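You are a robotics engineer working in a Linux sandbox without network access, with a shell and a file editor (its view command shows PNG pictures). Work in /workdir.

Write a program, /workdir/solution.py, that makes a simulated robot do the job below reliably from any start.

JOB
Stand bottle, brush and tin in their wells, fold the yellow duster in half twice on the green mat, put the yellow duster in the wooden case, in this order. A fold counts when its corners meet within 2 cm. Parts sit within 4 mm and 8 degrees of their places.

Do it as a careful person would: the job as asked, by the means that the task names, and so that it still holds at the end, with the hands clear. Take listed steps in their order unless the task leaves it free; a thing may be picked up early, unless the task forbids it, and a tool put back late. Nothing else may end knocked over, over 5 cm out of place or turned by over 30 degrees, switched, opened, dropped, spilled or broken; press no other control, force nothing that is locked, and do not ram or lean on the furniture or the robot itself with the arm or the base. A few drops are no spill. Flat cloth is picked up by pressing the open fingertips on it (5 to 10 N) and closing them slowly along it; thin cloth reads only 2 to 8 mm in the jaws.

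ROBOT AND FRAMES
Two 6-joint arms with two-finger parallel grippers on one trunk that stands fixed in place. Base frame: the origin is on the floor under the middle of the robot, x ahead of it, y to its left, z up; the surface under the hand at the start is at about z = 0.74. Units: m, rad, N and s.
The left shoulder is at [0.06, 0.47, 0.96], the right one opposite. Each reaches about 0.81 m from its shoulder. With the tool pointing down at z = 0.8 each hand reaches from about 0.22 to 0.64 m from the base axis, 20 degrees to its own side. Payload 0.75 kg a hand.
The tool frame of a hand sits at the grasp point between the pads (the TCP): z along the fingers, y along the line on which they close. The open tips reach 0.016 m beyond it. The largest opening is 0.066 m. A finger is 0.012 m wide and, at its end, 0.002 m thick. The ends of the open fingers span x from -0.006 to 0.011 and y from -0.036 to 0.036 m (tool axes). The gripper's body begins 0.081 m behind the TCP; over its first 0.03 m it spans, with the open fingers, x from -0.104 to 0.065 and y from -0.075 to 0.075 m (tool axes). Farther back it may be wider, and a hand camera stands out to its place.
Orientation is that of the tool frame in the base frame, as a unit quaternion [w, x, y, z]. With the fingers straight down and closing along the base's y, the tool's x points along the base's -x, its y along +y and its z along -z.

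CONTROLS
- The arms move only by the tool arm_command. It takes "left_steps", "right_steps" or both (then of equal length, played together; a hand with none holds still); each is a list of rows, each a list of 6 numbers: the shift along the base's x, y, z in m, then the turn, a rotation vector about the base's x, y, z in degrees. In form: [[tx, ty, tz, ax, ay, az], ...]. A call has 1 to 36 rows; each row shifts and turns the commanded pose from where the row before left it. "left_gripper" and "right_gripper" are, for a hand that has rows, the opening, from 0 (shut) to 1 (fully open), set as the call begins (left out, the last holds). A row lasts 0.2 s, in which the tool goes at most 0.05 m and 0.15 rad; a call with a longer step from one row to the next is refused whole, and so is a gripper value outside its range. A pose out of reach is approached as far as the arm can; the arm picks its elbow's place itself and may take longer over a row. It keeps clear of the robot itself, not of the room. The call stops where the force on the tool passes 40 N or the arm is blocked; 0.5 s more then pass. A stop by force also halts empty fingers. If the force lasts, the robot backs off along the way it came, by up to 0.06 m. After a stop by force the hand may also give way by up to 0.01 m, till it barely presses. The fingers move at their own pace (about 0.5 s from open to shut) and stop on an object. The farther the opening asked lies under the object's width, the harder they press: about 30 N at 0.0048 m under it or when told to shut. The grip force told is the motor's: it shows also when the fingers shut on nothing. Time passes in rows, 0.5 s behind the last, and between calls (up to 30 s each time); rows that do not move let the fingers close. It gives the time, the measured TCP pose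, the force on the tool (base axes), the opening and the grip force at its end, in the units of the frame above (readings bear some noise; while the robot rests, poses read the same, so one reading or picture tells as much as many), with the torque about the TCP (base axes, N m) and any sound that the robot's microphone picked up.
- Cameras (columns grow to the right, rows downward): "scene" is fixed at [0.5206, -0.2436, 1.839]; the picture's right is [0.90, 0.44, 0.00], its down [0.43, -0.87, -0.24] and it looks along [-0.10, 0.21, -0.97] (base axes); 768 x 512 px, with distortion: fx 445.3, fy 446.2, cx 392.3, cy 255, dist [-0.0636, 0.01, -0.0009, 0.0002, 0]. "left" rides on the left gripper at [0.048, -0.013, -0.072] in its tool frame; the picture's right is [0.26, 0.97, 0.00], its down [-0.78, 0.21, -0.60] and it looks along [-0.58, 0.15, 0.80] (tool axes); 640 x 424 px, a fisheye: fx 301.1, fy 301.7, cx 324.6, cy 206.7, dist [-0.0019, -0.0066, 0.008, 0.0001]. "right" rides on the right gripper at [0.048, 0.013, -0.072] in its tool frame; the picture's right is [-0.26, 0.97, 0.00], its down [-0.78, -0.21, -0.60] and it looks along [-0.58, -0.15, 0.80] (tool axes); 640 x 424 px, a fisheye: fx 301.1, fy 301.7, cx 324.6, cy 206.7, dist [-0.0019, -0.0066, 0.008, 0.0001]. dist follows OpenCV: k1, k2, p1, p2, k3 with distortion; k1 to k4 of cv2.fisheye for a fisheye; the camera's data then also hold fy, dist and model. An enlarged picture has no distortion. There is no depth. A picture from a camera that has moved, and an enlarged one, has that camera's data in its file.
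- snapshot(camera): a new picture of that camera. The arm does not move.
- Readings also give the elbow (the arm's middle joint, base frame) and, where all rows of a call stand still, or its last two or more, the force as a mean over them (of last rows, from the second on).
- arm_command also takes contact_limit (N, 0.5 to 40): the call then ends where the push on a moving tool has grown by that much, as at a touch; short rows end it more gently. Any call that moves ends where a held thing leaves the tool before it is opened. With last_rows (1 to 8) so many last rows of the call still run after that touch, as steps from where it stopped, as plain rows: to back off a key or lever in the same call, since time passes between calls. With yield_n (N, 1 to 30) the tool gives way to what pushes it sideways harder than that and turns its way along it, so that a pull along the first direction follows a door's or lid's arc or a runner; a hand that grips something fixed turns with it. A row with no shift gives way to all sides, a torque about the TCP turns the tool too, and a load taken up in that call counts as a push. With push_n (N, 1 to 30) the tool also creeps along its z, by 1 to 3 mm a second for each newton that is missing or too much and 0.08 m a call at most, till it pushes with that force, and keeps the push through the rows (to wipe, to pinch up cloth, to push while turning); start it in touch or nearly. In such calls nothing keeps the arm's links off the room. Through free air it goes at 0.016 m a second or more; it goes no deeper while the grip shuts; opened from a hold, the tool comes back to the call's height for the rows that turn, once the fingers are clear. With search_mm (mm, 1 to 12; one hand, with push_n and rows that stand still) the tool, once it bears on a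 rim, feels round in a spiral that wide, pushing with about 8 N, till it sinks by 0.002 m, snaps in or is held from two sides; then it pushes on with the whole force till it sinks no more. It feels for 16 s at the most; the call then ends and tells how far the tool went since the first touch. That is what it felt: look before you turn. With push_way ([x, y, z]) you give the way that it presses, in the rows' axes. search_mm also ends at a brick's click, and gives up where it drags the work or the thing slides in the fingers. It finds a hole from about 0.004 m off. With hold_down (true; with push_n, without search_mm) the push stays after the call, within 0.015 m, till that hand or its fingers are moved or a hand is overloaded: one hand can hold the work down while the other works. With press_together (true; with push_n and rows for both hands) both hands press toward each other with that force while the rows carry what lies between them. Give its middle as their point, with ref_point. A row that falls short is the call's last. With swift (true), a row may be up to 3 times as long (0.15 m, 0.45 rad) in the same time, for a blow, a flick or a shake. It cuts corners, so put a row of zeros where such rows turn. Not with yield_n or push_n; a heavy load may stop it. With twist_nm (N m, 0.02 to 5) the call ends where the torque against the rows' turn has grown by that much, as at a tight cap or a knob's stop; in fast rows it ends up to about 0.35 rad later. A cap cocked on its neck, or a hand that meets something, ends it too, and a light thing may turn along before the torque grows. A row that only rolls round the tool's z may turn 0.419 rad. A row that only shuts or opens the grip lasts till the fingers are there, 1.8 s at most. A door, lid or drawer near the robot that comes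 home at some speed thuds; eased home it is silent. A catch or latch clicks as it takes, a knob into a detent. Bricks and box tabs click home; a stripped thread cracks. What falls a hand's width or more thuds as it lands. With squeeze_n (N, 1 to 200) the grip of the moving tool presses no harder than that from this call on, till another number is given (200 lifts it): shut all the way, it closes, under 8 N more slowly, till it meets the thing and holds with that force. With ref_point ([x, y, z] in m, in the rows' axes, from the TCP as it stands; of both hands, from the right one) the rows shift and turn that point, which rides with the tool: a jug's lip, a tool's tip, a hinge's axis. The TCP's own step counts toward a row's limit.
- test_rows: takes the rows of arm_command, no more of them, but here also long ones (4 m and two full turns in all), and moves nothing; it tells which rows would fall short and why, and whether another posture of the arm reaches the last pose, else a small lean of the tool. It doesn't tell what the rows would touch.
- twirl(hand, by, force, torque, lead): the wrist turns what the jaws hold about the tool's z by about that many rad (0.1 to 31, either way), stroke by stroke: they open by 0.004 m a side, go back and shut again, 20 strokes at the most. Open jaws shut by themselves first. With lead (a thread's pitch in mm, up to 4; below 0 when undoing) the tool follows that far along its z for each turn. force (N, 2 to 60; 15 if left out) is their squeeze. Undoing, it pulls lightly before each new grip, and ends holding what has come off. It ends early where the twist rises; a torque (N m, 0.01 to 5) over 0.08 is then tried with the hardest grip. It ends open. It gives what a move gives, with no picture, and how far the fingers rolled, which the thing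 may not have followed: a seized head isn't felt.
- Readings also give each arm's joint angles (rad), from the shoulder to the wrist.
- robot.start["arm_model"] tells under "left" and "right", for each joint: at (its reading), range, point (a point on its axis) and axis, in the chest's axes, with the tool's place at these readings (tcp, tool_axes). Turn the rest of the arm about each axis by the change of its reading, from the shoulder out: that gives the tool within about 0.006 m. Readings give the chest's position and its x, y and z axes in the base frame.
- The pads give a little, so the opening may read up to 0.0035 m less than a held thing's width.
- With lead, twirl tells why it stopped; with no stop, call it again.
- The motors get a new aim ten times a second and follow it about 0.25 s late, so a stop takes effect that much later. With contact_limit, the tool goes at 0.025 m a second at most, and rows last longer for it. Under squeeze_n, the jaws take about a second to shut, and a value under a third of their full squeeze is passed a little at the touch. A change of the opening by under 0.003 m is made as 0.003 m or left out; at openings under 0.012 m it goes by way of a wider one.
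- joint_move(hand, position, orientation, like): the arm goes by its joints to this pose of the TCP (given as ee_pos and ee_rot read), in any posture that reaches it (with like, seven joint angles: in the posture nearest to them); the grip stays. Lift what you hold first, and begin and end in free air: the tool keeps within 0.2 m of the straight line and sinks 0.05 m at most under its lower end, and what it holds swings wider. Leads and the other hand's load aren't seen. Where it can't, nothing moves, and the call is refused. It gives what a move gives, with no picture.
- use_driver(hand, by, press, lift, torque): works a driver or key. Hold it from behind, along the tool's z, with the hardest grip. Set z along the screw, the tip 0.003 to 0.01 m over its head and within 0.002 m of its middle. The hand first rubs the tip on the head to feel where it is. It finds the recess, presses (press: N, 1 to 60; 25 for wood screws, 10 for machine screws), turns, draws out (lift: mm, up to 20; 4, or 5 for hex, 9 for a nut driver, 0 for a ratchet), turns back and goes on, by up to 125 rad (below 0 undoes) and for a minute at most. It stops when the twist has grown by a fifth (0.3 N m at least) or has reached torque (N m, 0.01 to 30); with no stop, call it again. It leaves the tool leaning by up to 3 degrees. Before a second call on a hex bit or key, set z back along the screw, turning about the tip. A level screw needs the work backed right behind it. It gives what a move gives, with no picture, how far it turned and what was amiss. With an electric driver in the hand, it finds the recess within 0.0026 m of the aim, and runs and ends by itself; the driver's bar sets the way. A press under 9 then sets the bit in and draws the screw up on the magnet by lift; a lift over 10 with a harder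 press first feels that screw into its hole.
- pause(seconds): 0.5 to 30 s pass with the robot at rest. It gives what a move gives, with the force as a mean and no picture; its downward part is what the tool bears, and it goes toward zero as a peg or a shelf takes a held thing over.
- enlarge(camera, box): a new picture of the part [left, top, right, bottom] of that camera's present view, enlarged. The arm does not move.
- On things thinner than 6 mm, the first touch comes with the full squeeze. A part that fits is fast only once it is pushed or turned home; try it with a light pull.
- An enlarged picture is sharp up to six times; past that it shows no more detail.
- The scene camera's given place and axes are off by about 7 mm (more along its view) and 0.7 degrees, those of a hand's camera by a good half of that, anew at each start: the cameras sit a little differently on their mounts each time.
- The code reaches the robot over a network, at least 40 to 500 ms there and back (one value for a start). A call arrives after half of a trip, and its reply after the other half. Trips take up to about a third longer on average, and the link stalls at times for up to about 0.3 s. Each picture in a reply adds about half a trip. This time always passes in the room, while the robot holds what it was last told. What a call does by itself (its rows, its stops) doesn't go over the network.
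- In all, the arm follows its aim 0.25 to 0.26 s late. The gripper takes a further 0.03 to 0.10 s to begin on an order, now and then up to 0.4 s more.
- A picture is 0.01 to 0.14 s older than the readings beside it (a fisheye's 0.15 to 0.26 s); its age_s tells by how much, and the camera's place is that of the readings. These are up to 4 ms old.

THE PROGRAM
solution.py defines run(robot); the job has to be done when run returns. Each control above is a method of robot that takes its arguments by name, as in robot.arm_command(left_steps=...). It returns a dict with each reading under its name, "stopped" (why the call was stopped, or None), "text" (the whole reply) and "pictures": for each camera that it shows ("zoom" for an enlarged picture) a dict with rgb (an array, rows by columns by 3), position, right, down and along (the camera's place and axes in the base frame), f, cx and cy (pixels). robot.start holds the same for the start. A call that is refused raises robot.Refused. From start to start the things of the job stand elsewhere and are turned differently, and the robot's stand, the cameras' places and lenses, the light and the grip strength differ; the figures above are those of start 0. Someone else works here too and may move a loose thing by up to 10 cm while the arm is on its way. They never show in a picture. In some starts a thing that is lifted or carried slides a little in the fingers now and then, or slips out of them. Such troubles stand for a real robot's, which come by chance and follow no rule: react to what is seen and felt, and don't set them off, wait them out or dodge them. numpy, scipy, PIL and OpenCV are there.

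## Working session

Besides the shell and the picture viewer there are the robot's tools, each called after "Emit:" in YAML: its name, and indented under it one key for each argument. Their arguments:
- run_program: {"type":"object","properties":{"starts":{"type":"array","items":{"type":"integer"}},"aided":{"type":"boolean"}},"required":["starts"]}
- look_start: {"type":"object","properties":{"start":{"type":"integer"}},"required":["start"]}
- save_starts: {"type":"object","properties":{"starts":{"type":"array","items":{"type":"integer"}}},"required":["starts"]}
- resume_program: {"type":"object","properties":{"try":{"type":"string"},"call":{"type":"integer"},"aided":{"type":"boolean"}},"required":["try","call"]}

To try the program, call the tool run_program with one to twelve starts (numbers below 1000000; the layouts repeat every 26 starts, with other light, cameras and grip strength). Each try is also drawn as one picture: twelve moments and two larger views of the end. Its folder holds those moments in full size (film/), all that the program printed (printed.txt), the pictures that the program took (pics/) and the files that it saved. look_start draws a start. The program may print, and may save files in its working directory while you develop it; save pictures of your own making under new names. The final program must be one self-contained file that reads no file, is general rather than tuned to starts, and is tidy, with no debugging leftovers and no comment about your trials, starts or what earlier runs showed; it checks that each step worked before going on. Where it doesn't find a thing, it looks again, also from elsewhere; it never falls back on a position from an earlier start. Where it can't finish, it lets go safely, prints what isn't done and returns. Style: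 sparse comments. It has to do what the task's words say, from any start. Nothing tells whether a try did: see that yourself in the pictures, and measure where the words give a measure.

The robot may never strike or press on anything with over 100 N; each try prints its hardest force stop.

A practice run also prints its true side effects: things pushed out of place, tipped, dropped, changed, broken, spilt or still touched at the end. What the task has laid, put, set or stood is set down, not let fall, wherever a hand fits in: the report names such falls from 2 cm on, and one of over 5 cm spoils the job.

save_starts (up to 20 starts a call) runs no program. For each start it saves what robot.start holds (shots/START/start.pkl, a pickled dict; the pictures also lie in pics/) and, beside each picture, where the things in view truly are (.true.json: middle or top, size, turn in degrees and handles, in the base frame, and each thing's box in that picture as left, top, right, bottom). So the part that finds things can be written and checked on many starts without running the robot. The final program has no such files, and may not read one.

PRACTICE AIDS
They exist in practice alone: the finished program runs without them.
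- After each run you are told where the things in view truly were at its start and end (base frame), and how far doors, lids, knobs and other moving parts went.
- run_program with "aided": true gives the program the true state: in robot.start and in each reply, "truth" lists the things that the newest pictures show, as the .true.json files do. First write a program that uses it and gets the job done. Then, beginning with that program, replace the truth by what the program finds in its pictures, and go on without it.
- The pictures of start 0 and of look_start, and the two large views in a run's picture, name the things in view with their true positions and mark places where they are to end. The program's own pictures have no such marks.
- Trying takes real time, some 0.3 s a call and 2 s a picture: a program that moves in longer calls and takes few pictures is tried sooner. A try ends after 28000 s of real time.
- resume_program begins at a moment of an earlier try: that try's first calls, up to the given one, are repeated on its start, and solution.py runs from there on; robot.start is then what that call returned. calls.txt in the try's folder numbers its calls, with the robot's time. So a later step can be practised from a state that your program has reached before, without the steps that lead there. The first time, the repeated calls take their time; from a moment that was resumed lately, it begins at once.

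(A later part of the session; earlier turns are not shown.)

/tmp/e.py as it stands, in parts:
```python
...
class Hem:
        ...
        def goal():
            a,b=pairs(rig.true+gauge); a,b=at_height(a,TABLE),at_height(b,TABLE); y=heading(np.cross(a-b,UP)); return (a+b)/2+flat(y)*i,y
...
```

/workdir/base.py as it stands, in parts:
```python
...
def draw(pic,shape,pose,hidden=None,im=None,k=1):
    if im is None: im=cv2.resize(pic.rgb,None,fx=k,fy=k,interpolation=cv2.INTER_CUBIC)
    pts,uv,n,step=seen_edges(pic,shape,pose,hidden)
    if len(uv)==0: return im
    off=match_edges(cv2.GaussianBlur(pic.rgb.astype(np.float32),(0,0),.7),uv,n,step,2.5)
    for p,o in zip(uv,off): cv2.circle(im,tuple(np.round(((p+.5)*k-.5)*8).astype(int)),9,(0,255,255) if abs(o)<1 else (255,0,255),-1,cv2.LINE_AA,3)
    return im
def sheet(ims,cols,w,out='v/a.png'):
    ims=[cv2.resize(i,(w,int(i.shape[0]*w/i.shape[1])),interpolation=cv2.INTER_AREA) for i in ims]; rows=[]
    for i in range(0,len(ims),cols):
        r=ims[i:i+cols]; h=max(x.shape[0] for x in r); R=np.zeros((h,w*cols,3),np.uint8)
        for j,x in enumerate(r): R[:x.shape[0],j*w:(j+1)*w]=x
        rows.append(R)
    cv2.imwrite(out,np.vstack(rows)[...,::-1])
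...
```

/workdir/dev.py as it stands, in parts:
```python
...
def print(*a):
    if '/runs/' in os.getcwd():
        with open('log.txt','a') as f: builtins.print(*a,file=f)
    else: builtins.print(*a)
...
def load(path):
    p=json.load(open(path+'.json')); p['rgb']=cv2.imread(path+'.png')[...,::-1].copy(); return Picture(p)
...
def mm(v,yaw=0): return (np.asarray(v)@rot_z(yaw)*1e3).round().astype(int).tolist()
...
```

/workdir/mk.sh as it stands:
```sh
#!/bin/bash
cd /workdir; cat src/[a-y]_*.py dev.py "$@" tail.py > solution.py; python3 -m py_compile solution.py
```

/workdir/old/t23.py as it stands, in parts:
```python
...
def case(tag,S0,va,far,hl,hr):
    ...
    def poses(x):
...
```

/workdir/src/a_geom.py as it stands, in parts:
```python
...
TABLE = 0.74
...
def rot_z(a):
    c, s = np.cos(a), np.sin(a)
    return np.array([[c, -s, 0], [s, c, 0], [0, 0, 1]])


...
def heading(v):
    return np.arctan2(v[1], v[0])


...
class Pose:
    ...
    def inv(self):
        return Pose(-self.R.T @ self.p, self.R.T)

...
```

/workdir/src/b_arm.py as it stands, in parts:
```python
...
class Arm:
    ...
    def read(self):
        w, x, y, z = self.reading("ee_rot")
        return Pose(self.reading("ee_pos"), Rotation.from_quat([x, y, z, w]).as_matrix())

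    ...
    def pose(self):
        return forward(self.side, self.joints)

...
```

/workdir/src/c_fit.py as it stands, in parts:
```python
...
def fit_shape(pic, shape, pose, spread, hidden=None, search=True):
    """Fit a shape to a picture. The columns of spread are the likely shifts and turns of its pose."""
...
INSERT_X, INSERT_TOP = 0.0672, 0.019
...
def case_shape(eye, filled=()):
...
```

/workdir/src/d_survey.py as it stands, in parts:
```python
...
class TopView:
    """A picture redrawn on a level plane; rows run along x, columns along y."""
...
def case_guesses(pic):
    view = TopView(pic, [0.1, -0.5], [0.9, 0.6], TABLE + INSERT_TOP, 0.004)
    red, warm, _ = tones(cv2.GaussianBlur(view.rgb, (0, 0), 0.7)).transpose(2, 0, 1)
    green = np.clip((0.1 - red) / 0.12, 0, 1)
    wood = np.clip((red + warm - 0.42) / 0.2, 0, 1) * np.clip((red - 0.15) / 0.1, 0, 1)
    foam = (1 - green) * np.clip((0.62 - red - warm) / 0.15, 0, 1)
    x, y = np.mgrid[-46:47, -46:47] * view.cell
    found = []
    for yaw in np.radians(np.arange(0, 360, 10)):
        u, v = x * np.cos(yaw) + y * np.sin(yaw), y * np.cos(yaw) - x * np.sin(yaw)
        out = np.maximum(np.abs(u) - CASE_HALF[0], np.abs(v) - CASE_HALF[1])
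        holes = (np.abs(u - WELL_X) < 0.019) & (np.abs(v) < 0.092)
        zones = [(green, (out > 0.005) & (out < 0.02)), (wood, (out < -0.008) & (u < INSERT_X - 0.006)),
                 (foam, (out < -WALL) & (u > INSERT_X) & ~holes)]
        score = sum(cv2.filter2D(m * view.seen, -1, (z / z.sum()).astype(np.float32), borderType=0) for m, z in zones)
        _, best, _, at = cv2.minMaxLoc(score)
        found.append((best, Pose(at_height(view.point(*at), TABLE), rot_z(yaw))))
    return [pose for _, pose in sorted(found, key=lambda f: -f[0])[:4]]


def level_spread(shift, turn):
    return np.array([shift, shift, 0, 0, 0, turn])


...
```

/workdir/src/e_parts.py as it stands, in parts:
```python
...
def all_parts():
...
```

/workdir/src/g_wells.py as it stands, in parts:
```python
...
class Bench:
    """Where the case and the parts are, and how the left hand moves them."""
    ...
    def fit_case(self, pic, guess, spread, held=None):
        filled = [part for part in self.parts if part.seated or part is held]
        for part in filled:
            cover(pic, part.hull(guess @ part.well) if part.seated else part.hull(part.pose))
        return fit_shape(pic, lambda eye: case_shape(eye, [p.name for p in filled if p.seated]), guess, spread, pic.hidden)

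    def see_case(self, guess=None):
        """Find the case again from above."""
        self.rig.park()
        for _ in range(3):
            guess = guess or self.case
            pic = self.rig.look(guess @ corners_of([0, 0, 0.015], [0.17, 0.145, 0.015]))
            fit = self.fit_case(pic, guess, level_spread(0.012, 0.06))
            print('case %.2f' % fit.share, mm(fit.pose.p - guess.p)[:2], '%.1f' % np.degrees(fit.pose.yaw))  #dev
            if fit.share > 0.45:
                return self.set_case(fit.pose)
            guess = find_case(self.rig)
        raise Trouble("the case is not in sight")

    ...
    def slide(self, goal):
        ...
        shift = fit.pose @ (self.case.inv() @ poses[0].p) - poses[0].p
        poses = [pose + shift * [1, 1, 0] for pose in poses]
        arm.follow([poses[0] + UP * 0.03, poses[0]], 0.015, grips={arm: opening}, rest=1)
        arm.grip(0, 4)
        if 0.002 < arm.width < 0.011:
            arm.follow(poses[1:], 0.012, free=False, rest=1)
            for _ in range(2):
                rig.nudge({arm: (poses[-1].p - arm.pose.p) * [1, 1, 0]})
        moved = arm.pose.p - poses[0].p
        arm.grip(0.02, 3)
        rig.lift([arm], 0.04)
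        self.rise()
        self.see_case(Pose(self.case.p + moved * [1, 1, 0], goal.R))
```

```bash
cd /workdir && cat src/f_cloth.py dev.py p3.py tail.py lg.py sp.py base.py
```

```text
# ---------------------------------------------------------------- the duster

EIGHTH = np.pi / 4


def clear_of_table(pose, gap=0.012):
    return pose + UP * max(0.0, TABLE + gap - (pose @ HAND_BODY)[:, 2].min())


def opened(mask, size):
    return cv2.morphologyEx(mask.astype(np.uint8), cv2.MORPH_OPEN, np.ones((size, size))) > 0


def grown(mask, size):
    return cv2.dilate(mask.astype(np.uint8), cv2.getStructuringElement(cv2.MORPH_ELLIPSE, (size, size))) > 0


class Outline:
    """The duster's outline on the mat around a point, and which parts of it are truly its edge."""

    def __init__(self, pic, middle, half, z=0.002):
        view = TopView(pic, middle - half, middle + half, TABLE + z, 0.001)
        red, warm, light = sample(tones(cv2.GaussianBlur(pic.rgb, (0, 0), 1)), view.pixels).transpose(2, 0, 1)
        open_view = view.seen & (sample(pic.hidden, view.pixels) == 0)
        green = open_view & (red < -0.08) & (warm > -0.05) & (light > 3.7)
        if green.sum() < 200:
            raise Trouble("the mat is not in sight")
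        red, warm, light = (t - np.median(t[green]) for t in (red, warm, light))
        lit = view.seen & (light > np.where(open_view, -0.7, -0.15))
        not_mat = lit & (red > 0.06) & (red + warm + 0.6 * light.clip(0) > 0.3)
        yellow = opened(not_mat & (warm > 1.2 * red - 0.2), 3)
        cloth = opened(yellow | (not_mat & (light > 0.3) & grown(yellow, 13)), 3)
        cloth |= ~grown(~grown(cloth, 15), 15) & (red > 0.06)
        labels = cv2.connectedComponents(cloth.astype(np.uint8))[1]
        worth = np.bincount(labels.ravel(), (warm.clip(0.05, 0.5) * cloth).ravel())
        if worth.max() < 20:
            raise Trouble("the duster is not in sight")
        self.view, self.mask = view, (labels == worth.argmax()).astype(np.uint8)
        self.area = self.mask.sum() * view.cell ** 2
        rim = max(cv2.findContours(self.mask, cv2.RETR_EXTERNAL, cv2.CHAIN_APPROX_NONE)[0], key=len)[:, 0]
        mat = view.seen & (red < 0.1) & (np.abs(warm) < 0.25) & (light > np.where(open_view, -1.0, -0.5))
        other = opened(~mat & ~cloth, 3) | ~view.seen
        other[[0, -1]] = other[:, [0, -1]] = True
        self.sure = ~grown(other, 7)[rim[:, 1], rim[:, 0]]
        self.points = np.c_[view.low + rim[:, ::-1] * view.cell, np.full(len(rim), TABLE)]

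    def box(self, yaw):
        """The heading nearest to yaw of the outline's sides, and its corners from the near left, anticlockwise."""
        yaw += wrap(np.radians(cv2.minAreaRect(self.points[:, :2].astype(np.float32))[2]) - yaw, np.pi / 2)
        return yaw, np.array([self.points[(self.points @ flat(yaw + k * EIGHTH)).argmax()] for k in (3, -3, -1, 1)])

    def corner(self, near, out, reach=0.035):
        offsets = self.points - near
        i = np.where(norm(offsets) < reach, offsets @ out, -1).argmax()
        return self.points[i] + out * 0.001 if self.sure[i] and norm(offsets[i]) < reach - 0.003 else None

    def square(self, near, ways, span=(0.015, 0.1), reach=0.03):
        """Where two edges meet that run from about near along the two ways, and how far they are turned."""
        points = self.points[self.sure]
        corner, turn = near, 0.0
        for width in (reach, 0.012, 0.006, 0.004):
            a, b = (rot_z(turn) @ way for way in ways)
            rows, gaps = [], []
            for k, (along, across) in enumerate([(a, b), (b, a)]):
                run, off = (points - corner) @ along, (points - corner) @ across
                on = (run > span[0]) & (run < span[1]) & (np.abs(off) < width)
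                if on.sum() < 12:
                    return None, 0.0
                on &= np.abs(off - np.median(off[on])) < 0.008
                lever = run[on] * (np.cross(UP, along) @ across)
                rows.append(np.c_[np.tile(np.eye(2)[k], (on.sum(), 1)), lever])
                gaps.append(off[on])
            x = np.linalg.lstsq(np.vstack(rows + [[0, 0, 0.05]]), np.concatenate(gaps + [[0]]), rcond=None)[0]
            corner, turn = corner + x[0] * b + x[1] * a, turn + x[2]
        return corner, turn

    def edge(self, near, out, half=0.01, reach=0.04):
        """How far beyond near the edge that faces out lies."""
        offsets = self.points[self.sure] - near
        on = (np.abs(offsets @ np.cross(UP, out)) < half) & (np.abs(offsets @ out) < reach)
        return np.median(offsets[on] @ out) if on.sum() > 5 else None


class Duster:
    DEPTH = 0.022
    SLACK, WIDE = 0.032, -0.003
    HEM, YAW = np.array([0.378, 0.06, TABLE]), -EIGHTH
    FOLD, SIDE = 0.135, 0.018

    def __init__(self, rig):
        self.rig = rig

    def overview(self, middle, half):
        self.rig.aside()
        return Outline(self.rig.look(corners_of(middle, [half, half, 0])), middle, half)

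    def find_corner(self, arm, near, out, reach=0.035):
        try:
            return Outline(arm.look(), near, 0.12).corner(near, out, reach)
        except Trouble:
            return None

    def scoop(self, goals, opening):
        """Press the open fingers on the mat on both sides of a corner, and close them on it."""
        rig = self.rig
        rig.land(goals, 0.003, {arm: opening for arm in goals})
        for _ in range(3):
            rig.nudge({arm: np.zeros(3) for arm in goals}, 7, 0, grips={arm: 0 for arm in goals}, squeeze_n=30)
            if max(arm.width for arm in goals) < 0.012:
                break
        for arm in goals:
            arm.resync()
        print('scoop', ['%.0f:%.1f' % ((a.tip[2] - TABLE) * 1e3, a.width * 1e3) for a in goals])  #dev
        return all(0.0008 < arm.width < 0.012 for arm in goals)

    def holding(self, arm, corner, yaw, back=0.0):
        """The pose of a hand that holds its corner of the hem, with the duster lying toward yaw."""
        inward = yaw - arm.sign * EIGHTH
        return arm.reach(corner + flat(inward) * self.DEPTH, tool_axes(inward, 0.14 - back))

    def carry_hem(self, span, route, step=0.03, back=0.0, **options):
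        routes = {arm: [self.holding(arm, middle + flat(yaw + np.pi / 2) * arm.sign * span / 2, yaw, back)
                        for middle, yaw in route] for arm in self.rig.arms}
        if self.rig.move(routes, step, holding=True, **options) or min(arm.width for arm in routes) < 0.0003:
            raise Trouble("the duster slipped out of a hand")

    def take_hem(self, corners, yaw):
        rig = self.rig
        corners = dict(zip(rig.arms, corners))
        rig.travel({arm: self.holding(arm, k, yaw) + UP * 0.045 for arm, k in corners.items()},
                   grips={arm: FULL_OPEN for arm in corners}, rest=1)
        todo = rig.arms
        for _ in range(3):
            for arm in todo:
                seen = self.find_corner(arm, corners[arm], -flat(yaw - arm.sign * EIGHTH), 0.07)
                if seen is None:
                    raise Trouble("a corner of the duster is not where it was seen")
                corners[arm] = seen
            self.scoop({arm: self.holding(arm, corners[arm], yaw) for arm in todo}, FULL_OPEN)
            todo = [arm for arm in todo if not 0.0008 < arm.width < 0.008]
            if not todo:
                return corners[rig.left], corners[rig.right]
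            rig.lift(todo, 0.045, grips={arm: FULL_OPEN for arm in todo}, rest=1)
        raise Trouble("the duster's corners could not be picked up")

    def first_fold(self, corners, yaw):
        """Hang the duster from its near corners, lay its lower half down, and bring the held corners back over it."""
        rig = self.rig
        drop = norm(corners[2:].mean(0) - corners[:2].mean(0)) - 0.7 * self.DEPTH
        a, b = self.take_hem(corners[:2], yaw)
        middle, span = (a + b) / 2, norm(a - b) - self.SLACK
        hem, u = self.HEM, flat(self.YAW)
        self.carry_hem(span, [(middle + UP * 0.025, yaw)], 0.008, free=False)
        self.carry_hem(span, [(middle + drop * (0.25 * flat(yaw) + 0.6 * UP), yaw),
                              ((middle + hem) / 2 + drop * 0.15 * flat(yaw) + UP * (drop + 0.025), (yaw + self.YAW) / 2),
                              (hem - u * 0.04 + UP * (drop + 0.025), self.YAW)], rest=5)
        self.carry_hem(span, [(hem + u * ahead + UP * high, self.YAW) for ahead, high in
                              [(-0.015, drop - 0.005), (0.05, drop - 0.04), (0.09, drop - 0.05), (0.55 * drop, 0.46 * drop)]], 0.02)
        middle, yaw = hem + u * 0.046, self.YAW
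        self.carry_hem(span, [(middle + u * 0.09 + UP * 0.09, yaw)], 0.015)
        for ahead in (0.025, 0.005, 0.05):
            self.carry_hem(span, [(middle + u * ahead + UP * 0.05, yaw)], 0.015, back=0.3, rest=1)
            below = {arm: self.find_corner(arm, middle + np.cross(UP, u) * arm.sign * span / 2,
                                           -flat(yaw - arm.sign * EIGHTH), 0.07) for arm in rig.arms}
            if all(k is not None for k in below.values()):
                break
        k = true_corners(rig); print('below', [None if v is None else mm(v - k[i], yaw) for v, i in zip(below.values(), (3, 2))])  #dev
        if any(k is None for k in below.values()):
            raise Trouble("the duster's lower corners are not in sight")
        middle, across = (below[rig.left] + below[rig.right]) / 2, unit(below[rig.left] - below[rig.right])
        yaw = heading(across) - np.pi / 2
        goals = {arm: k + across * arm.sign * self.WIDE for arm, k in below.items()}
        self.carry_hem(span, [(middle + flat(yaw) * 0.01 + UP * 0.035, yaw), (middle + UP * 0.018, yaw)], 0.012)
        rig.settle({arm: self.holding(arm, k + UP * 0.014, yaw) for arm, k in goals.items()})
        rig.move({arm: [self.holding(arm, k + UP * 0.006, yaw)] for arm, k in goals.items()}, 0.006)
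        gaps(rig, 'h1', yaw, [(0, 3), (1, 2)])  #dev
        rig.play({arm: [arm.q] * 4 for arm in goals}, grips={arm: 0.02 for arm in goals})
        rig.move({arm: [arm.aim - flat(yaw - arm.sign * EIGHTH) * 0.004 + UP * 0.02, arm.aim + UP * 0.06] for arm in goals},
                 0.01, False)
        return below, yaw

    def peel_route(self, arm, start, pivot, end, s, v, n=12):
        """The held corner swings about the pivot on a circle that leans toward the spine, turning over as it goes."""
        first, last = Pose(start, tool_axes(heading(s + v), 0.75)), Pose(start, tool_axes(heading(s - v), -0.8))
        side = v * np.cos(0.58) + UP * np.sin(0.58)
        angles = [np.arctan2((p - pivot) @ v, (pivot - p) @ s) for p in (start, end)]

        def circle(t):
            angle = np.interp(t, [0, 1], angles)
            return pivot + 0.107 * (side * np.sin(angle) - s * np.cos(angle))

        route = []
        for t in np.linspace(0, 1, n + 1)[1:]:
            point = circle(t) + (start - circle(0)) * max(0, 1 - 3 * t) + (end - circle(1)) * max(0, 3 * t - 2)
            point = point + s * 0.025 * np.sin(min(2 * t, 1) * np.pi)
            route.append(clear_of_table(arm.reach(point, first.toward(last, min(1, 1.15 * t)).R)))
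        return route

    def second_fold(self, corner, target):
        rig, arm, watcher = self.rig, self.rig.left, self.rig.right
        s = unit(target - corner)
        v = np.cross(s, UP)
        inward, out = unit(s + v), unit(s - v)
        axes = tool_axes(heading(inward), 0.75)
        rig.travel({arm: arm.reach(corner + inward * 0.018, tool_axes(heading(inward), 0.2)) + UP * 0.05},
                   grips={arm: FULL_OPEN}, rest=1)
        corner = self.find_corner(arm, corner, -inward)
        if corner is None:
            raise Trouble("a corner of the duster is not where it was seen")
        point = corner + inward * 0.018
        arm.follow([arm.reach(point, axes) + UP * 0.04])
        if not self.scoop({arm: arm.reach(point, axes, FULL_OPEN)}, FULL_OPEN):
            raise Trouble("the duster's corners could not be picked up")
        arm.follow([arm.reach(point + UP * 0.012, axes)], 0.008, free=False)
        pivot = (corner + target) / 2
        route = self.peel_route(arm, point + UP * 0.012, pivot, target - s * 0.046 + v * 0.022 + UP * 0.018, s, v)
        for i in range(0, len(route), 3):
            arm.follow(route[i:i + 3], 0.015, rest=1)
        rig.travel({watcher: watcher.reach(pivot + v * 0.03 - s * 0.015 + UP * 0.14, tool_axes(heading(s), 0.1))},
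                   grips={watcher: FULL_OPEN}, rest=1)
        for step in range(4):
            pic = watcher.look()
            outline = Outline(pic, target + (v - s) * 0.06, 0.16)
            if step == 0:
                seen = outline.square(target, (-s, v))[0]
                target = target if seen is None else seen
                k = true_corners(rig); print('G', seen is not None, mm(target - k[3], heading(s))[:2], mm(k[0] - k[3], heading(s))[:2])  #dev
            spare = outline.edge(target - s * self.FOLD + v * 0.025, -s)
            side = self.SIDE - (arm.tip - target) @ v
            keep(pic, f'w{step}', true=rig.true, s=s, v=v, target=target, tip=arm.tip)  #dev
            if spare is None or step == 3 or (abs(spare) < 0.0015 and abs(side) < 0.003):
                break
            arm.follow([arm.aim + s * np.clip(1.5 * spare, -0.006, 0.025) + v * side], 0.005, rest=1)
        print('servo', step, spare and round(spare * 1e3), mm(arm.tip - target, heading(s))); gaps(rig, 'held', heading(s), ALL)  #dev
        arm.grip(0.009, 6)
        at = arm.aim
        arm.follow([at + out * 0.03, at + out * 0.05 + UP * 0.02, at + out * 0.06 + UP * 0.06], 0.008)
        keep(watcher.look(), 'w5', true=rig.true)  #dev
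        rig.aside(watcher)
        return target, s, v

    def pat(self, corner, out):
        """Press the turned-up tips down."""
        arm, axes = self.rig.left, tool_axes(heading(out) - np.pi / 2, 0.1)
        self.rig.travel({arm: arm.reach(corner - out * 0.03 + UP * 0.08, axes)}, grips={arm: 0})
        for inside in (0.03, 0.012):
            pose = arm.reach(corner - out * inside, axes)
            arm.follow([pose + UP * 0.045, pose + UP * 0.005, pose + UP * 0.045], 0.01)

    def stow(self, corner, out, case):
        """Take all four corners and draw the duster over the wall into the case."""
        rig, arm, depth = self.rig, self.rig.left, 0.028
        axes = tool_axes(heading(out), 0.1)
        rig.travel({arm: arm.reach(corner - out * depth, axes) + UP * 0.05}, grips={arm: FULL_OPEN}, rest=1)
        seen = self.find_corner(arm, corner, out)
        point = (corner if seen is None else seen) - out * depth
        self.scoop({arm: arm.reach(point, axes, FULL_OPEN)}, FULL_OPEN)
        rig.lift([arm], 0.03)
        gaps(rig, 'up', 0, ALL)  #dev
        way, middle = flat(case.yaw + EIGHTH), case @ [-0.029, 0, FLOOR]
        route = [(middle + way * ahead + UP * high) for ahead, high in
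                 [(-0.2, 0.05), (-0.08, 0.06), (0.02, 0.055), (0.075, 0.03), (0.078, 0.008)]]
        arm.follow([arm.reach(p, tool_axes(heading(way), 0.1)) for p in route], 0.015, rest=1)
        gaps(rig, 'in', 0, ALL)  #dev
        arm.grip(0.03, 4)
        arm.follow([arm.aim + UP * 0.02, arm.aim + UP * 0.1], 0.01)
import os, builtins
def print(*a):
    if '/runs/' in os.getcwd():
        with open('log.txt','a') as f: builtins.print(*a,file=f)
    else: builtins.print(*a)
START=int(os.getcwd().split('start')[-1]) if '/runs/' in os.getcwd() else 0
np.set_printoptions(precision=3,suppress=True,linewidth=200)
import pickle, json
def dump(tag,arm,goal=None):
    r=arm.pose; s=''
    if goal is not None: g=goal.gap(r); s=f'err {np.round(g[:3]*1e3,1)} {np.round(np.degrees(g[3:]),1)}'
    print(tag,arm.side[0],'t',arm.rig.state['t'],r.p.round(4),s,'F',arm.reading('force'),'w',arm.width,arm.rig.state['stopped'] or '')
def thing(r,name,key='centre'):
    return next((t for t in r['truth'] if t['name']==name and key in t),None)
def cube(c,r):
    return np.array(c)+np.array([[a,b,d] for a in(-1,1) for b in(-1,1) for d in(-1,1)])*r
def load(path):
    p=json.load(open(path+'.json')); p['rgb']=cv2.imread(path+'.png')[...,::-1].copy(); return Picture(p)
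def save_state(rig,case,name='state.pkl',**more):
    o=rig.overview
    pickle.dump(dict(arms=[(a.offsets,a.mount_error,a.mount.p,a.mount.R) for a in rig.arms],case=(case.p,case.R),view=(o.pose.p,o.pose.R),start=rig.robot.start,**more),open(name,'wb'))
def restore(robot,path):
    d=pickle.load(open(path,'rb')); now=robot.start; robot.start=d['start']; rig=Rig(robot); robot.start=now
    rig.state=robot.pause(seconds=.5)
    for a,(o,m,p,R) in zip(rig.arms,d['arms']):
        a.offsets,a.mount_error,a.mount=o,m,Pose(p,R); a.resync()
    rig.overview.pose=Pose(*d['view'])
    return rig,Pose(*d['case']),d
def surveyed(robot):
    rig=Rig(robot); rig.park(); f=f'/workdir/cache/{START}.pkl'
    if os.path.exists(f):
        d=pickle.load(open(f,'rb'))
        for a,(o,m,p,R) in zip(rig.arms,d['arms']):
            a.q=a.q+o-a.offsets; a.offsets,a.mount_error=o,m
        rig.overview.pose=Pose(*d['view']); return rig,Pose(*d['case'])
    sv=Survey(rig,find_case(rig)); sv.run(); save_state(rig,sv.case); return rig,sv.case
def true_corners(rig):
    t=thing(rig.robot.enlarge(camera='scene',box=rig.overview.box(cube(getattr(rig,'where',[.42,.05,TABLE]),[.25,.35,0]))),'yellow duster'); rig.true=np.array(t['own_corners']); return rig.true
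def mm(v,yaw=0): return (np.asarray(v)@rot_z(yaw)*1e3).round().astype(int).tolist()
def gaps(rig,tag,yaw,pairs):
    k=true_corners(rig); d=k[:,None]-k; print(tag,[mm(k[i]-k[j],yaw) for i,j in pairs],*(['max %.0f/%.0f'%(norm(d[...,:2]).max()*1e3,norm(d).max()*1e3)] if len(pairs)>2 else []))
def keep(pic,name,**more):
    pickle.dump(dict(pic=pic.__dict__|dict(rgb=pic.rgb,pose=(pic.pose.p,pic.pose.R),told=None,tool=(pic.tool.p,pic.tool.R) if hasattr(pic,'tool') else None),**more),open(name+'.pkl','wb'))
def fetch(path):
    d=pickle.load(open(path,'rb')); p=Picture.__new__(Picture); p.__dict__.update(d['pic']); p.pose=p.told=Pose(*p.pose); p.tool=p.tool and Pose(*p.tool); return p,d
def slide(rig,case,goal):
    L=rig.left; way=case.R.T@unit(goal-case.p); best=None
    for w in (way,-way):
        p=w/np.abs(w[:2]/(CASE_HALF-WALL/2)).max()
        side=0 if abs(p[0])>CASE_HALF[0]-WALL else 1
        p[1-side]=np.clip(p[1-side],*[(-.105,.045),(-.08,.08)][1-side])
        d=norm(case@p-SHOULDER['left'])
        if best is None or d<best[0]: best=d,p,side
    _,p,side=best; R=tool_axes(case.yaw+[-np.pi/2,0][side]); p=case@p+UP*.013
    P=L.reach(p,R); rig.travel({L:P+UP*.1},grips={L:.035}); L.follow([P+UP*.03,P],.02); L.grip(0,4)
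    L.follow([L.reach(p+(goal-case.p)*t,R) for t in np.linspace(0,1,5)[1:]],.015,free=False); L.grip(.03,3); L.follow([L.aim+UP*.1],free=False)
NAMES=dict(bottle='fluid bottle',brush='record brush',tin='putty tin',case='wooden case')
def tcase(r):
    t=thing(r,'wooden case','top')
    if t: R=rot_z(np.radians(t['yaw']+90)); return Pose(np.array(t['top'])+R@[.029,0,-.005],R)
def tpose(t,name):
    return Pose(np.array(t['centre'])-UP*t['size'][2]/2,rot_z(np.radians(t['yaw']+90*(name=='case'))))
def check(b,part):
    r=b.rig.robot.snapshot(camera='left')
    if 'truth' not in r: return ''
    t,c=thing(r,NAMES[part.name]),tcase(r)
    return 'T%s/%d'%(mm((c@part.well).p-tpose(t,part.name).p),t['tilt']) if t and c else 'T?'
ALL=[(0,3),(1,3),(2,3)]
def run(robot):
    rig,case=surveyed(robot); b=Bench(rig,case); b.see_case(); b.locate(b.parts); home=b.case
    goal=b.working_place()
    def retry(f,p):
        for _ in range(3):
            try: return f()
            except Slipped as e:
                print('SLIPPED',check(b,p)); b.arm.grip(.066,2); b.rise(); b.locate([p])
    for p in b.in_the_way(goal): retry(lambda:b.put_aside(p,b.free_spot(p,goal)),p)
    b.slide(goal)
    for p in b.parts: retry(lambda:b.insert(p),p)
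    print('PARTS')
    b.slide(Pose([.5,.53,TABLE],rot_z(EIGHTH)))
    d=Duster(rig); L,R=rig.arms
    yaw,k=d.overview(np.array([.5,-.17,TABLE]),.33).box(0)
    below,yaw=d.first_fold(k,yaw); gaps(rig,'e1',yaw,[(0,3),(1,2)])
    yaw,k=d.overview((below[L]+below[R])/2+flat(yaw)*.06,.22).box(yaw)
    G,s,v=d.second_fold(k[1],k[0]); m=G+(v-s)*.062; gaps(rig,'e2',heading(s),ALL)
    d.pat(G,unit(s-v)); o=d.overview(m,.11); gaps(rig,'pat',heading(s),ALL)
    yaw,k=o.box(heading(s)); rig.where=[.45,.3,TABLE]
    d.stow(k[3],unit(k[3]-k[1]),b.case); rig.park(); gaps(rig,'CASE',0,ALL); keep(rig.look(cube(b.case.p,[.17,.17,0])),'case')
    b.slide(home); gaps(rig,'HOME',0,ALL)

_run=run
def run(robot):
    import traceback
    try: _run(robot)
    except Exception as e: print('EXC',repr(e),[(f.name,f.lineno) for f in traceback.extract_tb(e.__traceback__)[-3:]])
import sys,re,glob,os
run=sys.argv[1]; skip=tuple(sys.argv[2].split(',')) if len(sys.argv)>2 and sys.argv[2] else ('@',); after=sys.argv[3] if len(sys.argv)>3 else None
for d in sorted(glob.glob(f'runs/{run}_start*'),key=lambda d:int(d.split('start')[1])):
    out=[]; L=[l.strip() for l in open(d+'/log.txt')]
    if after: L=L[L.index(after)+1:] if after in L else L[-3:]
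    for l in L:
        if l.startswith(skip): continue
        l=l.replace(', ',',').replace('],[',';').replace('[','').replace(']','').replace("'",'')
        out.append(l[:230] if not l.startswith('STOP') else l[:45])
    print(d.split('start')[1]+' '+'|'.join(out))
import sys,glob; exec(open('base.py').read())
run,cols,w=sys.argv[1],int(sys.argv[2]),int(sys.argv[3]); ims=[]
for a in sys.argv[4:]:
    s,n=a.split(':'); f=sorted(glob.glob(f'runs/{run}_start{s}/{n}.pkl'))
    if not f: continue
    p,d=fetch(f[-1]); im=((p.rgb/255.)**.8*255).astype(np.uint8); cv2.putText(im,s+os.path.basename(f[-1])[:-4],(5,20),0,.7,(255,255,255),2); ims.append(im)
sheet(ims,cols,w)
for _f in sorted(__import__('glob').glob('src/[a-y]_*.py'))+['dev.py']: exec(open('/workdir/'+_f).read())
np.set_printoptions(linewidth=200,suppress=True,precision=4)
def draw(pic,shape,pose,hidden=None,im=None,k=1):
    if im is None: im=cv2.resize(pic.rgb,None,fx=k,fy=k,interpolation=cv2.INTER_CUBIC)
    pts,uv,n,step=seen_edges(pic,shape,pose,hidden)
    if len(uv)==0: return im
    off=match_edges(cv2.GaussianBlur(pic.rgb.astype(np.float32),(0,0),.7),uv,n,step,2.5)
    for p,o in zip(uv,off): cv2.circle(im,tuple(np.round(((p+.5)*k-.5)*8).astype(int)),9,(0,255,255) if abs(o)<1 else (255,0,255),-1,cv2.LINE_AA,3)
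    return im
def sheet(ims,cols,w,out='v/a.png'):
    ims=[cv2.resize(i,(w,int(i.shape[0]*w/i.shape[1])),interpolation=cv2.INTER_AREA) for i in ims]; rows=[]
    for i in range(0,len(ims),cols):
        r=ims[i:i+cols]; h=max(x.shape[0] for x in r); R=np.zeros((h,w*cols,3),np.uint8)
        for j,x in enumerate(r): R[:x.shape[0],j*w:(j+1)*w]=x
        rows.append(R)
    cv2.imwrite(out,np.vstack(rows)[...,::-1])
import glob
class A: pass
def replay(f):
    p,d=fetch(f); b=Bench.__new__(Bench); b.parts=all_parts(); b.n=0; b.case=Pose(*d['case']); b.arm=A(); b.arm.look=lambda:p
    part=next(x for x in b.parts if x.name in os.path.basename(f))
    for x in b.parts[:b.parts.index(part)]: x.seated=True
    global keep; keep=lambda *a,**k:0
    c,h,seat=b.over_well(part,b.case,Pose(*d['hand'])); filled=[x.name for x in b.parts if x.seated]
    im=draw(p,lambda e:case_shape(e,filled),c or b.case,p.hidden); im=draw(p,part.shapes[0],part.pose,None,im=im); im[p.hidden>0]=im[p.hidden>0]*.8
    return b.info,im
def see(f):
    p,d=fetch(f); part=next(x for x in all_parts() if x.name in os.path.basename(f)); near=Pose(*d['near'])
    fit=part.fit(p,near,np.hstack([np.diag(level_spread(.007,.056)),sway(p,near,.003,.006)]))
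    return draw(p,part.shapes[0],fit.pose,p.hidden)
```

```bash
cd /workdir && python3 lg.py 052 '' PARTS; ls runs/052_start2 runs/052_start2/pics | tail -40; ls runs/052_start2/film
```

```text
2 wall 0.74 -3,-3,-1 11,102|case 0.17 13,-31 42.4|case 0.00 0,0 0.1|case 0.00 0,0 0.1|EXC Trouble(the case is not in sight) (run,1664),(slide,1583),(see_case,1303)
3 wall 0.69 -2,-1,1 11,102|case 0.27 38,-11 41.0|case 0.00 0,0 -0.9|case 0.00 0,0 -0.9|EXC Trouble(the case is not in sight) (run,1664),(slide,1583),(see_case,1303)
10 wall 0.69 0,-3,0 11,102|case 0.38 26,-16 33.0|case 0.00 0,0 0.0|case 0.00 0,0 0.0|EXC Trouble(the case is not in sight) (run,1664),(slide,1583),(see_case,1303)
22 wall 0.71 -1,-5,0 27,102|case 0.00 0,0 45.0|case 0.00 0,0 0.7|case 0.00 0,0 0.7|EXC Trouble(the case is not in sight) (run,1664),(slide,1583),(see_case,1303)
052_left.json
052_left.png
059_left.json
059_left.png
061_left.json
061_left.png
064_left.json
064_left.png
071_left.json
071_left.png
074_left.json
074_left.png
083_left.json
083_left.png
090_left.json
090_left.png
092_left.json
092_left.png
095_left.json
095_left.png
101_left.json
101_left.png
103_left.json
103_left.png
111_left.json
111_left.png
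120_left.json
120_left.png
133_zoom.json
133_zoom.png
134_scene.json
134_scene.png
135_zoom.json
135_zoom.png
136_scene.json
136_scene.png
137_zoom.json
137_zoom.png
138_scene.json
138_scene.png
00_0s.png
01_14s.png
02_28s.png
03_49s.png
04_61s.png
05_78s.png
06_89s.png
07_108s.png
08_124s.png
09_148s.png
10_158s.png
11_161s.png
```

```bash
cd /workdir && python3 -c "
exec(open('base.py').read())
ims=[]
for s in (2,22):
    fs=sorted(glob.glob(f'runs/052_start{s}/pics/*_zoom.png'))[-3]; ims.append(cv2.imread(fs)[...,::-1])
    fs=sorted(glob.glob(f'runs/052_start{s}/pics/*_scene.png'))[-1]; ims.append(cv2.imread(fs)[...,::-1])
sheet(ims,2,640)"
```

```text
(no output)
```

View /workdir/v/a.png

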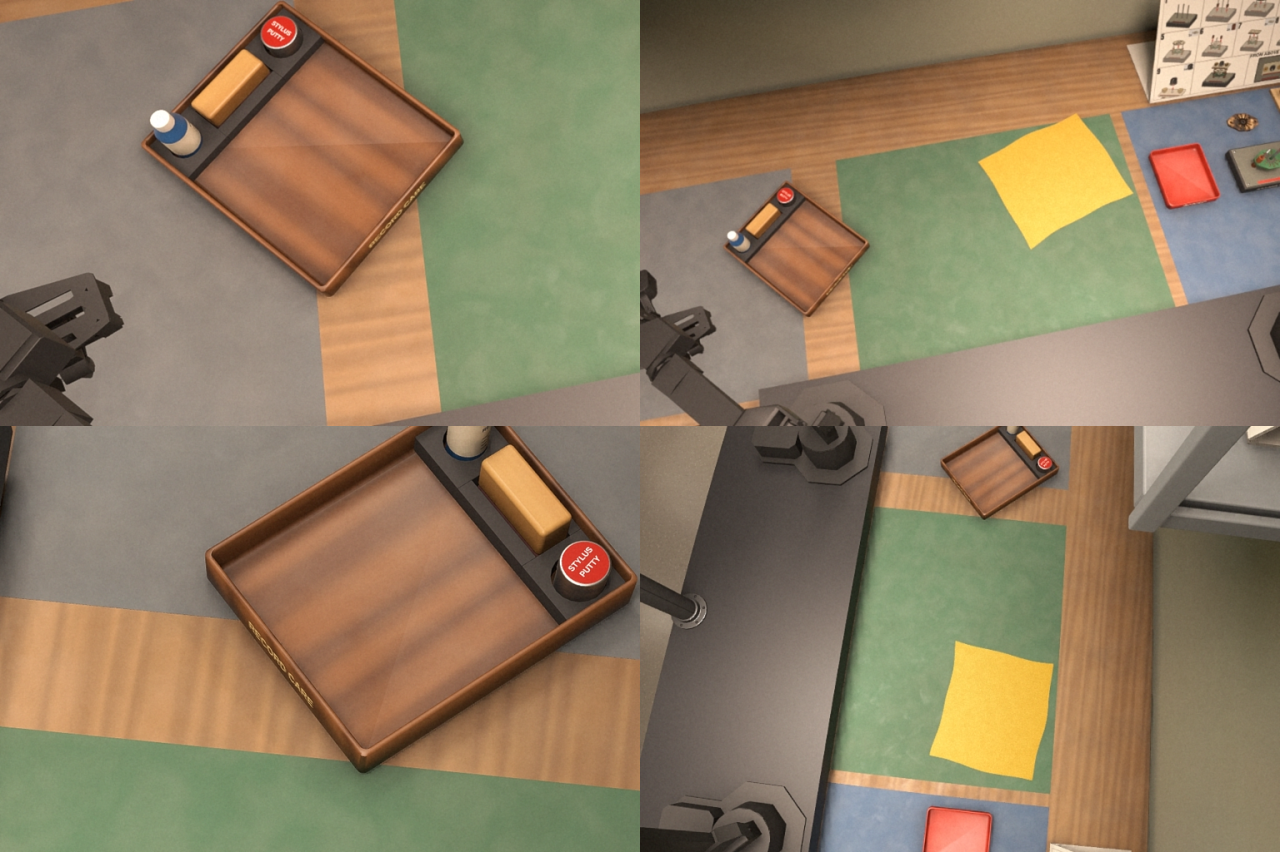

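```bash
cd /workdir && python3 - <<'E'
import re
s=open('src/d_survey.py').read()
s=s.replace("""    view = TopView(pic, [0.1, -0.5], [0.9, 0.6], TABLE + INSERT_TOP, 0.004)""","""    view = TopView(pic, [0.1, -0.5], [0.9, 0.75], TABLE + INSERT_TOP, 0.004)""")
s=s.replace("zones = [(green, (out > 0.005)","zones = [(1 - wood, (out > 0.005)")
open('src/d_survey.py','w').write(s)
s=open('src/g_wells.py').read()
s=s.replace("""        moved = arm.pose.p - poses[0].p
""","""        before, after = (Pose(pose.p * [1, 1, 0], rot_z(heading(pose.R[:, 1]))) for pose in (poses[0], arm.pose))
""")
s=s.replace("self.see_case(Pose(self.case.p + moved * [1, 1, 0], goal.R))","self.see_case(after @ before.inv() @ self.case)")
s=s.replace("fit = self.fit_case(pic, guess, level_spread(0.012, 0.06))","fit = self.fit_case(pic, guess, level_spread(0.012, 0.1))")
open('src/g_wells.py','w').write(s)
E
cat > t15.py <<'E'
exec(open('base.py').read())
class R: pass
for f in [f'shots/{i}/pics/000_scene' for i in range(26)]+[sorted(glob.glob(f'runs/052_start{s}/pics/*_scene.png'))[-1][:-4] for s in (2,3,10,22)]:
    if not os.path.exists(f+'.png'): f=glob.glob(os.path.dirname(f)+'/*scene.png')[0][:-4]
    p=load(f); r=R(); r.look=lambda:p
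    fits=[fit_shape(p, case_shape, pose, level_spread(0.008, 0.08)) for pose in case_guesses(p)]
    b=max(fits,key=lambda f:f.share)
    print(f.split('/')[1],fits.index(b),'%.2f'%b.share,mm(b.pose.p)[:2],round(np.degrees(b.pose.yaw)),end=' | ')
E
python3 t15.py
```

```text
Traceback (most recent call last):
  File "/workdir/t15.py", line 8, in <module>
    print(f.split('/')[1],fits.index(b),'%.2f'%b.share,mm(b.pose.p)[:2],round(np.degrees(b.pose.yaw)),end=' | ')
    ~~~~~^^^^^^^^^^^^^^^^^^^^^^^^^^^^^^^^^^^^^^^^^^^^^^^^^^^^^^^^^^^^^^^^^^^^^^^^^^^^^^^^^^^^^^^^^^^^^^^^^^^^^^^
TypeError: print() got an unexpected keyword argument 'end'
```

```bash
cd /workdir && sed -i 's/^def print(\*a):/def print(*a,**k):/; s/    else: builtins.print(\*a)/    else: builtins.print(*a,**k)/' dev.py && python3 t15.py
```

```text
0 1 0.80 [528, 113] 0 | 1 0 0.90 [529, 99] 0 | 2 0 0.90 [514, 214] 0 | 3 0 0.89 [527, 164] 1 | 4 2 0.84 [530, 118] 0 | 5 3 0.92 [530, 117] 0 | 6 0 0.80 [576, 17] -1 | 7 2 0.90 [509, 117] 0 | 8 0 0.86 [538, 210] -1 | 9 0 0.91 [514, 109] 1 | 10 0 0.88 [531, 198] 1 | 11 0 0.91 [519, 51] 0 | 12 0 0.94 [533, 93] 0 | 13 0 0.91 [524, 153] 0 | 14 0 0.83 [531, 70] 0 | 15 1 0.94 [529, 113] 1 | 16 0 0.92 [538, 92] 0 | 17 3 0.74 [533, 56] 0 | 18 2 0.83 [521, 58] 0 | 19 3 0.84 [529, 67] 0 | 20 1 0.87 [536, 93] 0 | 21 0 0.55 [526, 96] 0 | 22 1 0.83 [509, 170] 0 | 23 1 0.95 [583, 213] 0 | 24 2 0.90 [533, 13] 1 | 25 2 0.91 [534, 124] 0 | 052_start2 3 0.20 [788, -323] -90 | 052_start3 1 0.24 [534, 572] 42 | 052_start10 1 0.18 [432, 499] 123 | 052_start22 1 0.14 [243, 421] 90 | 
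```

```bash
cd /workdir && cat > t16.py <<'E'
exec(open('base.py').read())
ims=[]
for s,g in ((2,(.5,.52,42)),(3,(.52,.53,42)),(10,(.5,.52,33)),(22,(.49,.52,36))):
    f=sorted(glob.glob(f'runs/052_start{s}/pics/*_zoom.png'))[-3][:-4]; p=load(f)
    d=pickle.load(open(f'cache/{s}.pkl','rb')); p.pose=Pose(*d['view'])
    b=Bench.__new__(Bench); b.parts=all_parts()
    for x in b.parts: x.seated=True
    guess=Pose([g[0],g[1],TABLE],rot_z(np.radians(g[2])))
    fit=b.fit_case(p,guess,level_spread(.012,.1)); print(fit.share,fit.pose.p,np.degrees(fit.pose.yaw))
    im=draw(p,lambda e:case_shape(e,[x.name for x in b.parts]),fit.pose,p.hidden); im[p.hidden>0]=im[p.hidden>0]*.7; ims.append(im)
sheet(ims,2,640)
E
python3 t16.py
```

```text
0.8179611650485437 [0.4919 0.5276 0.74  ] 41.30774996354191
0.7292110874200426 [0.4927 0.5243 0.74  ] 41.070302304080926
0.9009661835748792 [0.4834 0.5129 0.74  ] 32.86310618716904
0.7404761904761905 [0.4973 0.5257 0.74  ] 41.19244464650422
```

View /workdir/v/a.png

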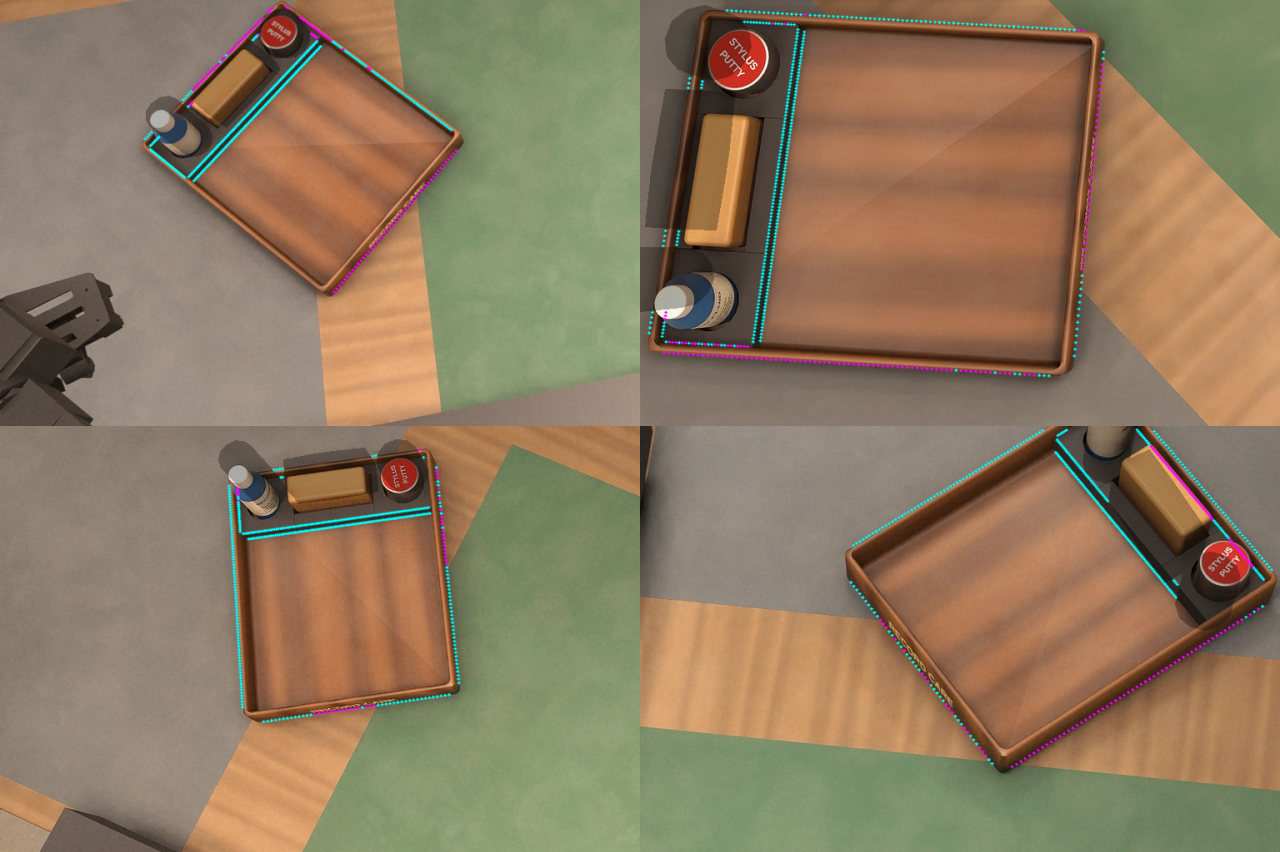

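```bash
cd /workdir && ./mk.sh p3.py
```

```text
(no output)
```

Emit:
run_program:
  starts: [2,3,10,22]
  aided: true

```text
start 2: the program ran to its end; ended at 381 s after 256 calls; force stops 2, the hardest at 42 N; side effects: none; picture: runs/053_start2/film.png
truly, at the start (base frame, m): fluid bottle middle [0.62, 0.411, 0.782], turned -1.0 degrees; record brush middle [0.516, 0.405, 0.759], turned -2.0 degrees; putty tin middle [0.314, 0.382, 0.757], turned -145.0 degrees; yellow duster middle [0.555, -0.097, 0.74], its own corners [[0.384, 0.004, 0.741], [0.474, -0.271, 0.741], [0.717, -0.196, 0.741], [0.627, 0.078, 0.743]], 100% lying open; green mat top [0.435, 0.07, 0.74], turned 90.0 degrees; wooden case top [0.496, 0.21, 0.745], turned -90.0 degrees
truly, at the end (base frame, m): fluid bottle middle [0.621, 0.333, 0.787], turned 57.0 degrees; record brush middle [0.638, 0.263, 0.764], turned -76.0 degrees; putty tin middle [0.655, 0.191, 0.762], turned -163.0 degrees; yellow duster middle [0.481, 0.152, 0.759], its own corners [[0.43, 0.15, 0.745], [0.537, 0.209, 0.746], [0.54, 0.234, 0.746], [0.391, 0.176, 0.749]], 25% lying open; green mat top [0.435, 0.07, 0.74], turned 90.0 degrees; wooden case top [0.514, 0.231, 0.745], turned -76.0 degrees; switch spacer middle [0.475, -0.632, 0.807], turned -90.0 degrees; green wafer middle [0.475, -0.6, 0.795], turned -90.0 degrees; switch spacer middle [0.475, -0.568, 0.807], turned -90.0 degrees; switch spacer middle [0.475, -0.632, 0.783], turned -90.0 degrees; switch spacer middle [0.475, -0.568, 0.783], turned -90.0 degrees; selector base middle [0.475, -0.6, 0.8], turned -90.0 degrees; new wafer middle [0.45, -0.795, 0.765], turned -90.0 degrees; scale plate middle [0.545, -0.795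, 0.764], turned -90.0 degrees; parking board middle [0.55, -0.795, 0.751], turned -90.0 degrees; scrap tray middle [0.49, -0.4, 0.752], turned -90.0 degrees

start 3: the program ran to its end; ended at 324 s after 201 calls; force stops 0; side effects: rc cloth is still touched; picture: runs/053_start3/film.png
truly, at the start (base frame, m): fluid bottle middle [0.598, 0.371, 0.782], turned 158.0 degrees; record brush middle [0.685, 0.352, 0.759], turned 141.0 degrees; putty tin middle [0.308, 0.308, 0.757], turned 151.0 degrees; yellow duster middle [0.498, -0.175, 0.74], its own corners [[0.372, -0.02, 0.741], [0.362, -0.309, 0.741], [0.615, -0.323, 0.741], [0.625, -0.035, 0.743]], 100% lying open; green mat top [0.435, 0.02, 0.74], turned 90.0 degrees; wooden case top [0.496, 0.16, 0.745], turned -90.0 degrees
truly, at the end (base frame, m): fluid bottle middle [0.506, 0.636, 0.787], turned -102.0 degrees; record brush middle [0.553, 0.583, 0.764], turned -49.0 degrees; putty tin middle [0.602, 0.526, 0.762], turned 177.0 degrees; yellow duster middle [0.456, -0.028, 0.743], its own corners [[0.508, 0.115, 0.75], [0.324, -0.093, 0.743], [0.322, -0.1, 0.74], [0.509, 0.121, 0.741]], 53% lying open; green mat top [0.435, 0.02, 0.74], turned 90.0 degrees; wooden case top [0.458, 0.497, 0.745], turned -48.0 degrees; switch spacer middle [0.475, -0.618, 0.807], turned -90.0 degrees; switch spacer middle [0.475, -0.618, 0.783], turned -90.0 degrees; green wafer middle [0.475, -0.65, 0.795], turned -90.0 degrees; switch spacer middle [0.475, -0.682, 0.807], turned -90.0 degrees; scrap tray middle [0.49, -0.45, 0.752], turned -90.0 degrees; selector base middle [0.475, -0.65, 0.8], turned -90.0 degrees; burnt wafer middle [0.61, -0.66, 0.743], turned -98.0 degrees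; new wafer middle [0.45, -0.845, 0.765], turned -90.0 degrees

start 10: the program ran to its end; ended at 258 s after 175 calls; force stops 1, the hardest at 40 N; side effects: rc cloth is still touched; picture: runs/053_start10/film.png
truly, at the start (base frame, m): fluid bottle middle [0.644, 0.43, 0.782], turned 54.0 degrees; record brush middle [0.479, 0.422, 0.759], turned 15.0 degrees; putty tin middle [0.575, 0.385, 0.757], turned -39.0 degrees; yellow duster middle [0.55, -0.104, 0.74], its own corners [[0.44, 0.063, 0.741], [0.401, -0.224, 0.741], [0.651, -0.264, 0.741], [0.691, 0.022, 0.743]], 100% lying open; green mat top [0.435, 0.07, 0.74], turned 90.0 degrees; wooden case top [0.496, 0.21, 0.745], turned -90.0 degrees; wooden case middle [0.525, 0.21, 0.755], turned -90.0 degrees
truly, at the end (base frame, m): fluid bottle middle [0.532, 0.623, 0.787], turned 26.0 degrees; record brush middle [0.572, 0.572, 0.779], turned -56.0 degrees; putty tin middle [0.605, 0.505, 0.769], turned -49.0 degrees; yellow duster middle [0.455, -0.024, 0.75], its own corners [[0.534, 0.07, 0.797], [0.366, -0.107, 0.794], [0.294, -0.041, 0.741], [0.533, 0.122, 0.741]], 59% lying open; green mat top [0.435, 0.07, 0.74], turned 90.0 degrees; wooden case top [0.463, 0.493, 0.745], turned -57.0 degrees; scrap tray middle [0.49, -0.4, 0.752], turned -90.0 degrees

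start 22: the program ran to its end; ended at 325 s after 203 calls; force stops 0; side effects: none; picture: runs/053_start22/film.png
truly, at the start (base frame, m): fluid bottle middle [0.701, 0.239, 0.782], turned -169.0 degrees; record brush middle [0.372, 0.361, 0.759], turned 133.0 degrees; putty tin middle [0.455, 0.34, 0.757], turned 44.0 degrees; yellow duster middle [0.549, -0.145, 0.74], its own corners [[0.435, 0.018, 0.741], [0.403, -0.27, 0.741], [0.655, -0.303, 0.741], [0.686, -0.015, 0.743]], 100% lying open; green mat top [0.435, 0.02, 0.74], turned 90.0 degrees; wooden case top [0.496, 0.16, 0.745], turned -90.0 degrees; wooden case middle [0.525, 0.16, 0.755], turned -90.0 degrees
truly, at the end (base frame, m): fluid bottle middle [0.603, 0.261, 0.787], turned 80.0 degrees; record brush middle [0.614, 0.189, 0.764], turned 98.0 degrees; putty tin middle [0.623, 0.115, 0.762], turned 22.0 degrees; yellow duster middle [0.49, 0.159, 0.76], its own corners [[0.54, 0.25, 0.749], [0.537, 0.258, 0.753], [0.537, 0.262, 0.758], [0.407, 0.058, 0.764]], 24% lying open; green mat top [0.435, 0.02, 0.74], turned 90.0 degrees; wooden case top [0.487, 0.17, 0.745], turned -82.0 degrees; switch spacer middle [0.475, -0.682, 0.807], turned -90.0 degrees; switch spacer middle [0.475, -0.618, 0.807], turned -90.0 degrees; green wafer middle [0.475, -0.65, 0.795], turned -90.0 degrees; selector base middle [0.475, -0.65, 0.8], turned -90.0 degrees; new wafer middle [0.45, -0.845, 0.765], turned -90.0 degrees; scrap tray middle [0.49, -0.45, 0.752], turned -90.0 degrees; scale plate middle [0.545, -0.845, 0.764], turned -90.0 degrees; parking board middle [0.55, -0.845, 0.751], turned -90.0 degrees; burnt wafer middle [0.61, -0.66, 0.743], turned -98.0 degrees
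```

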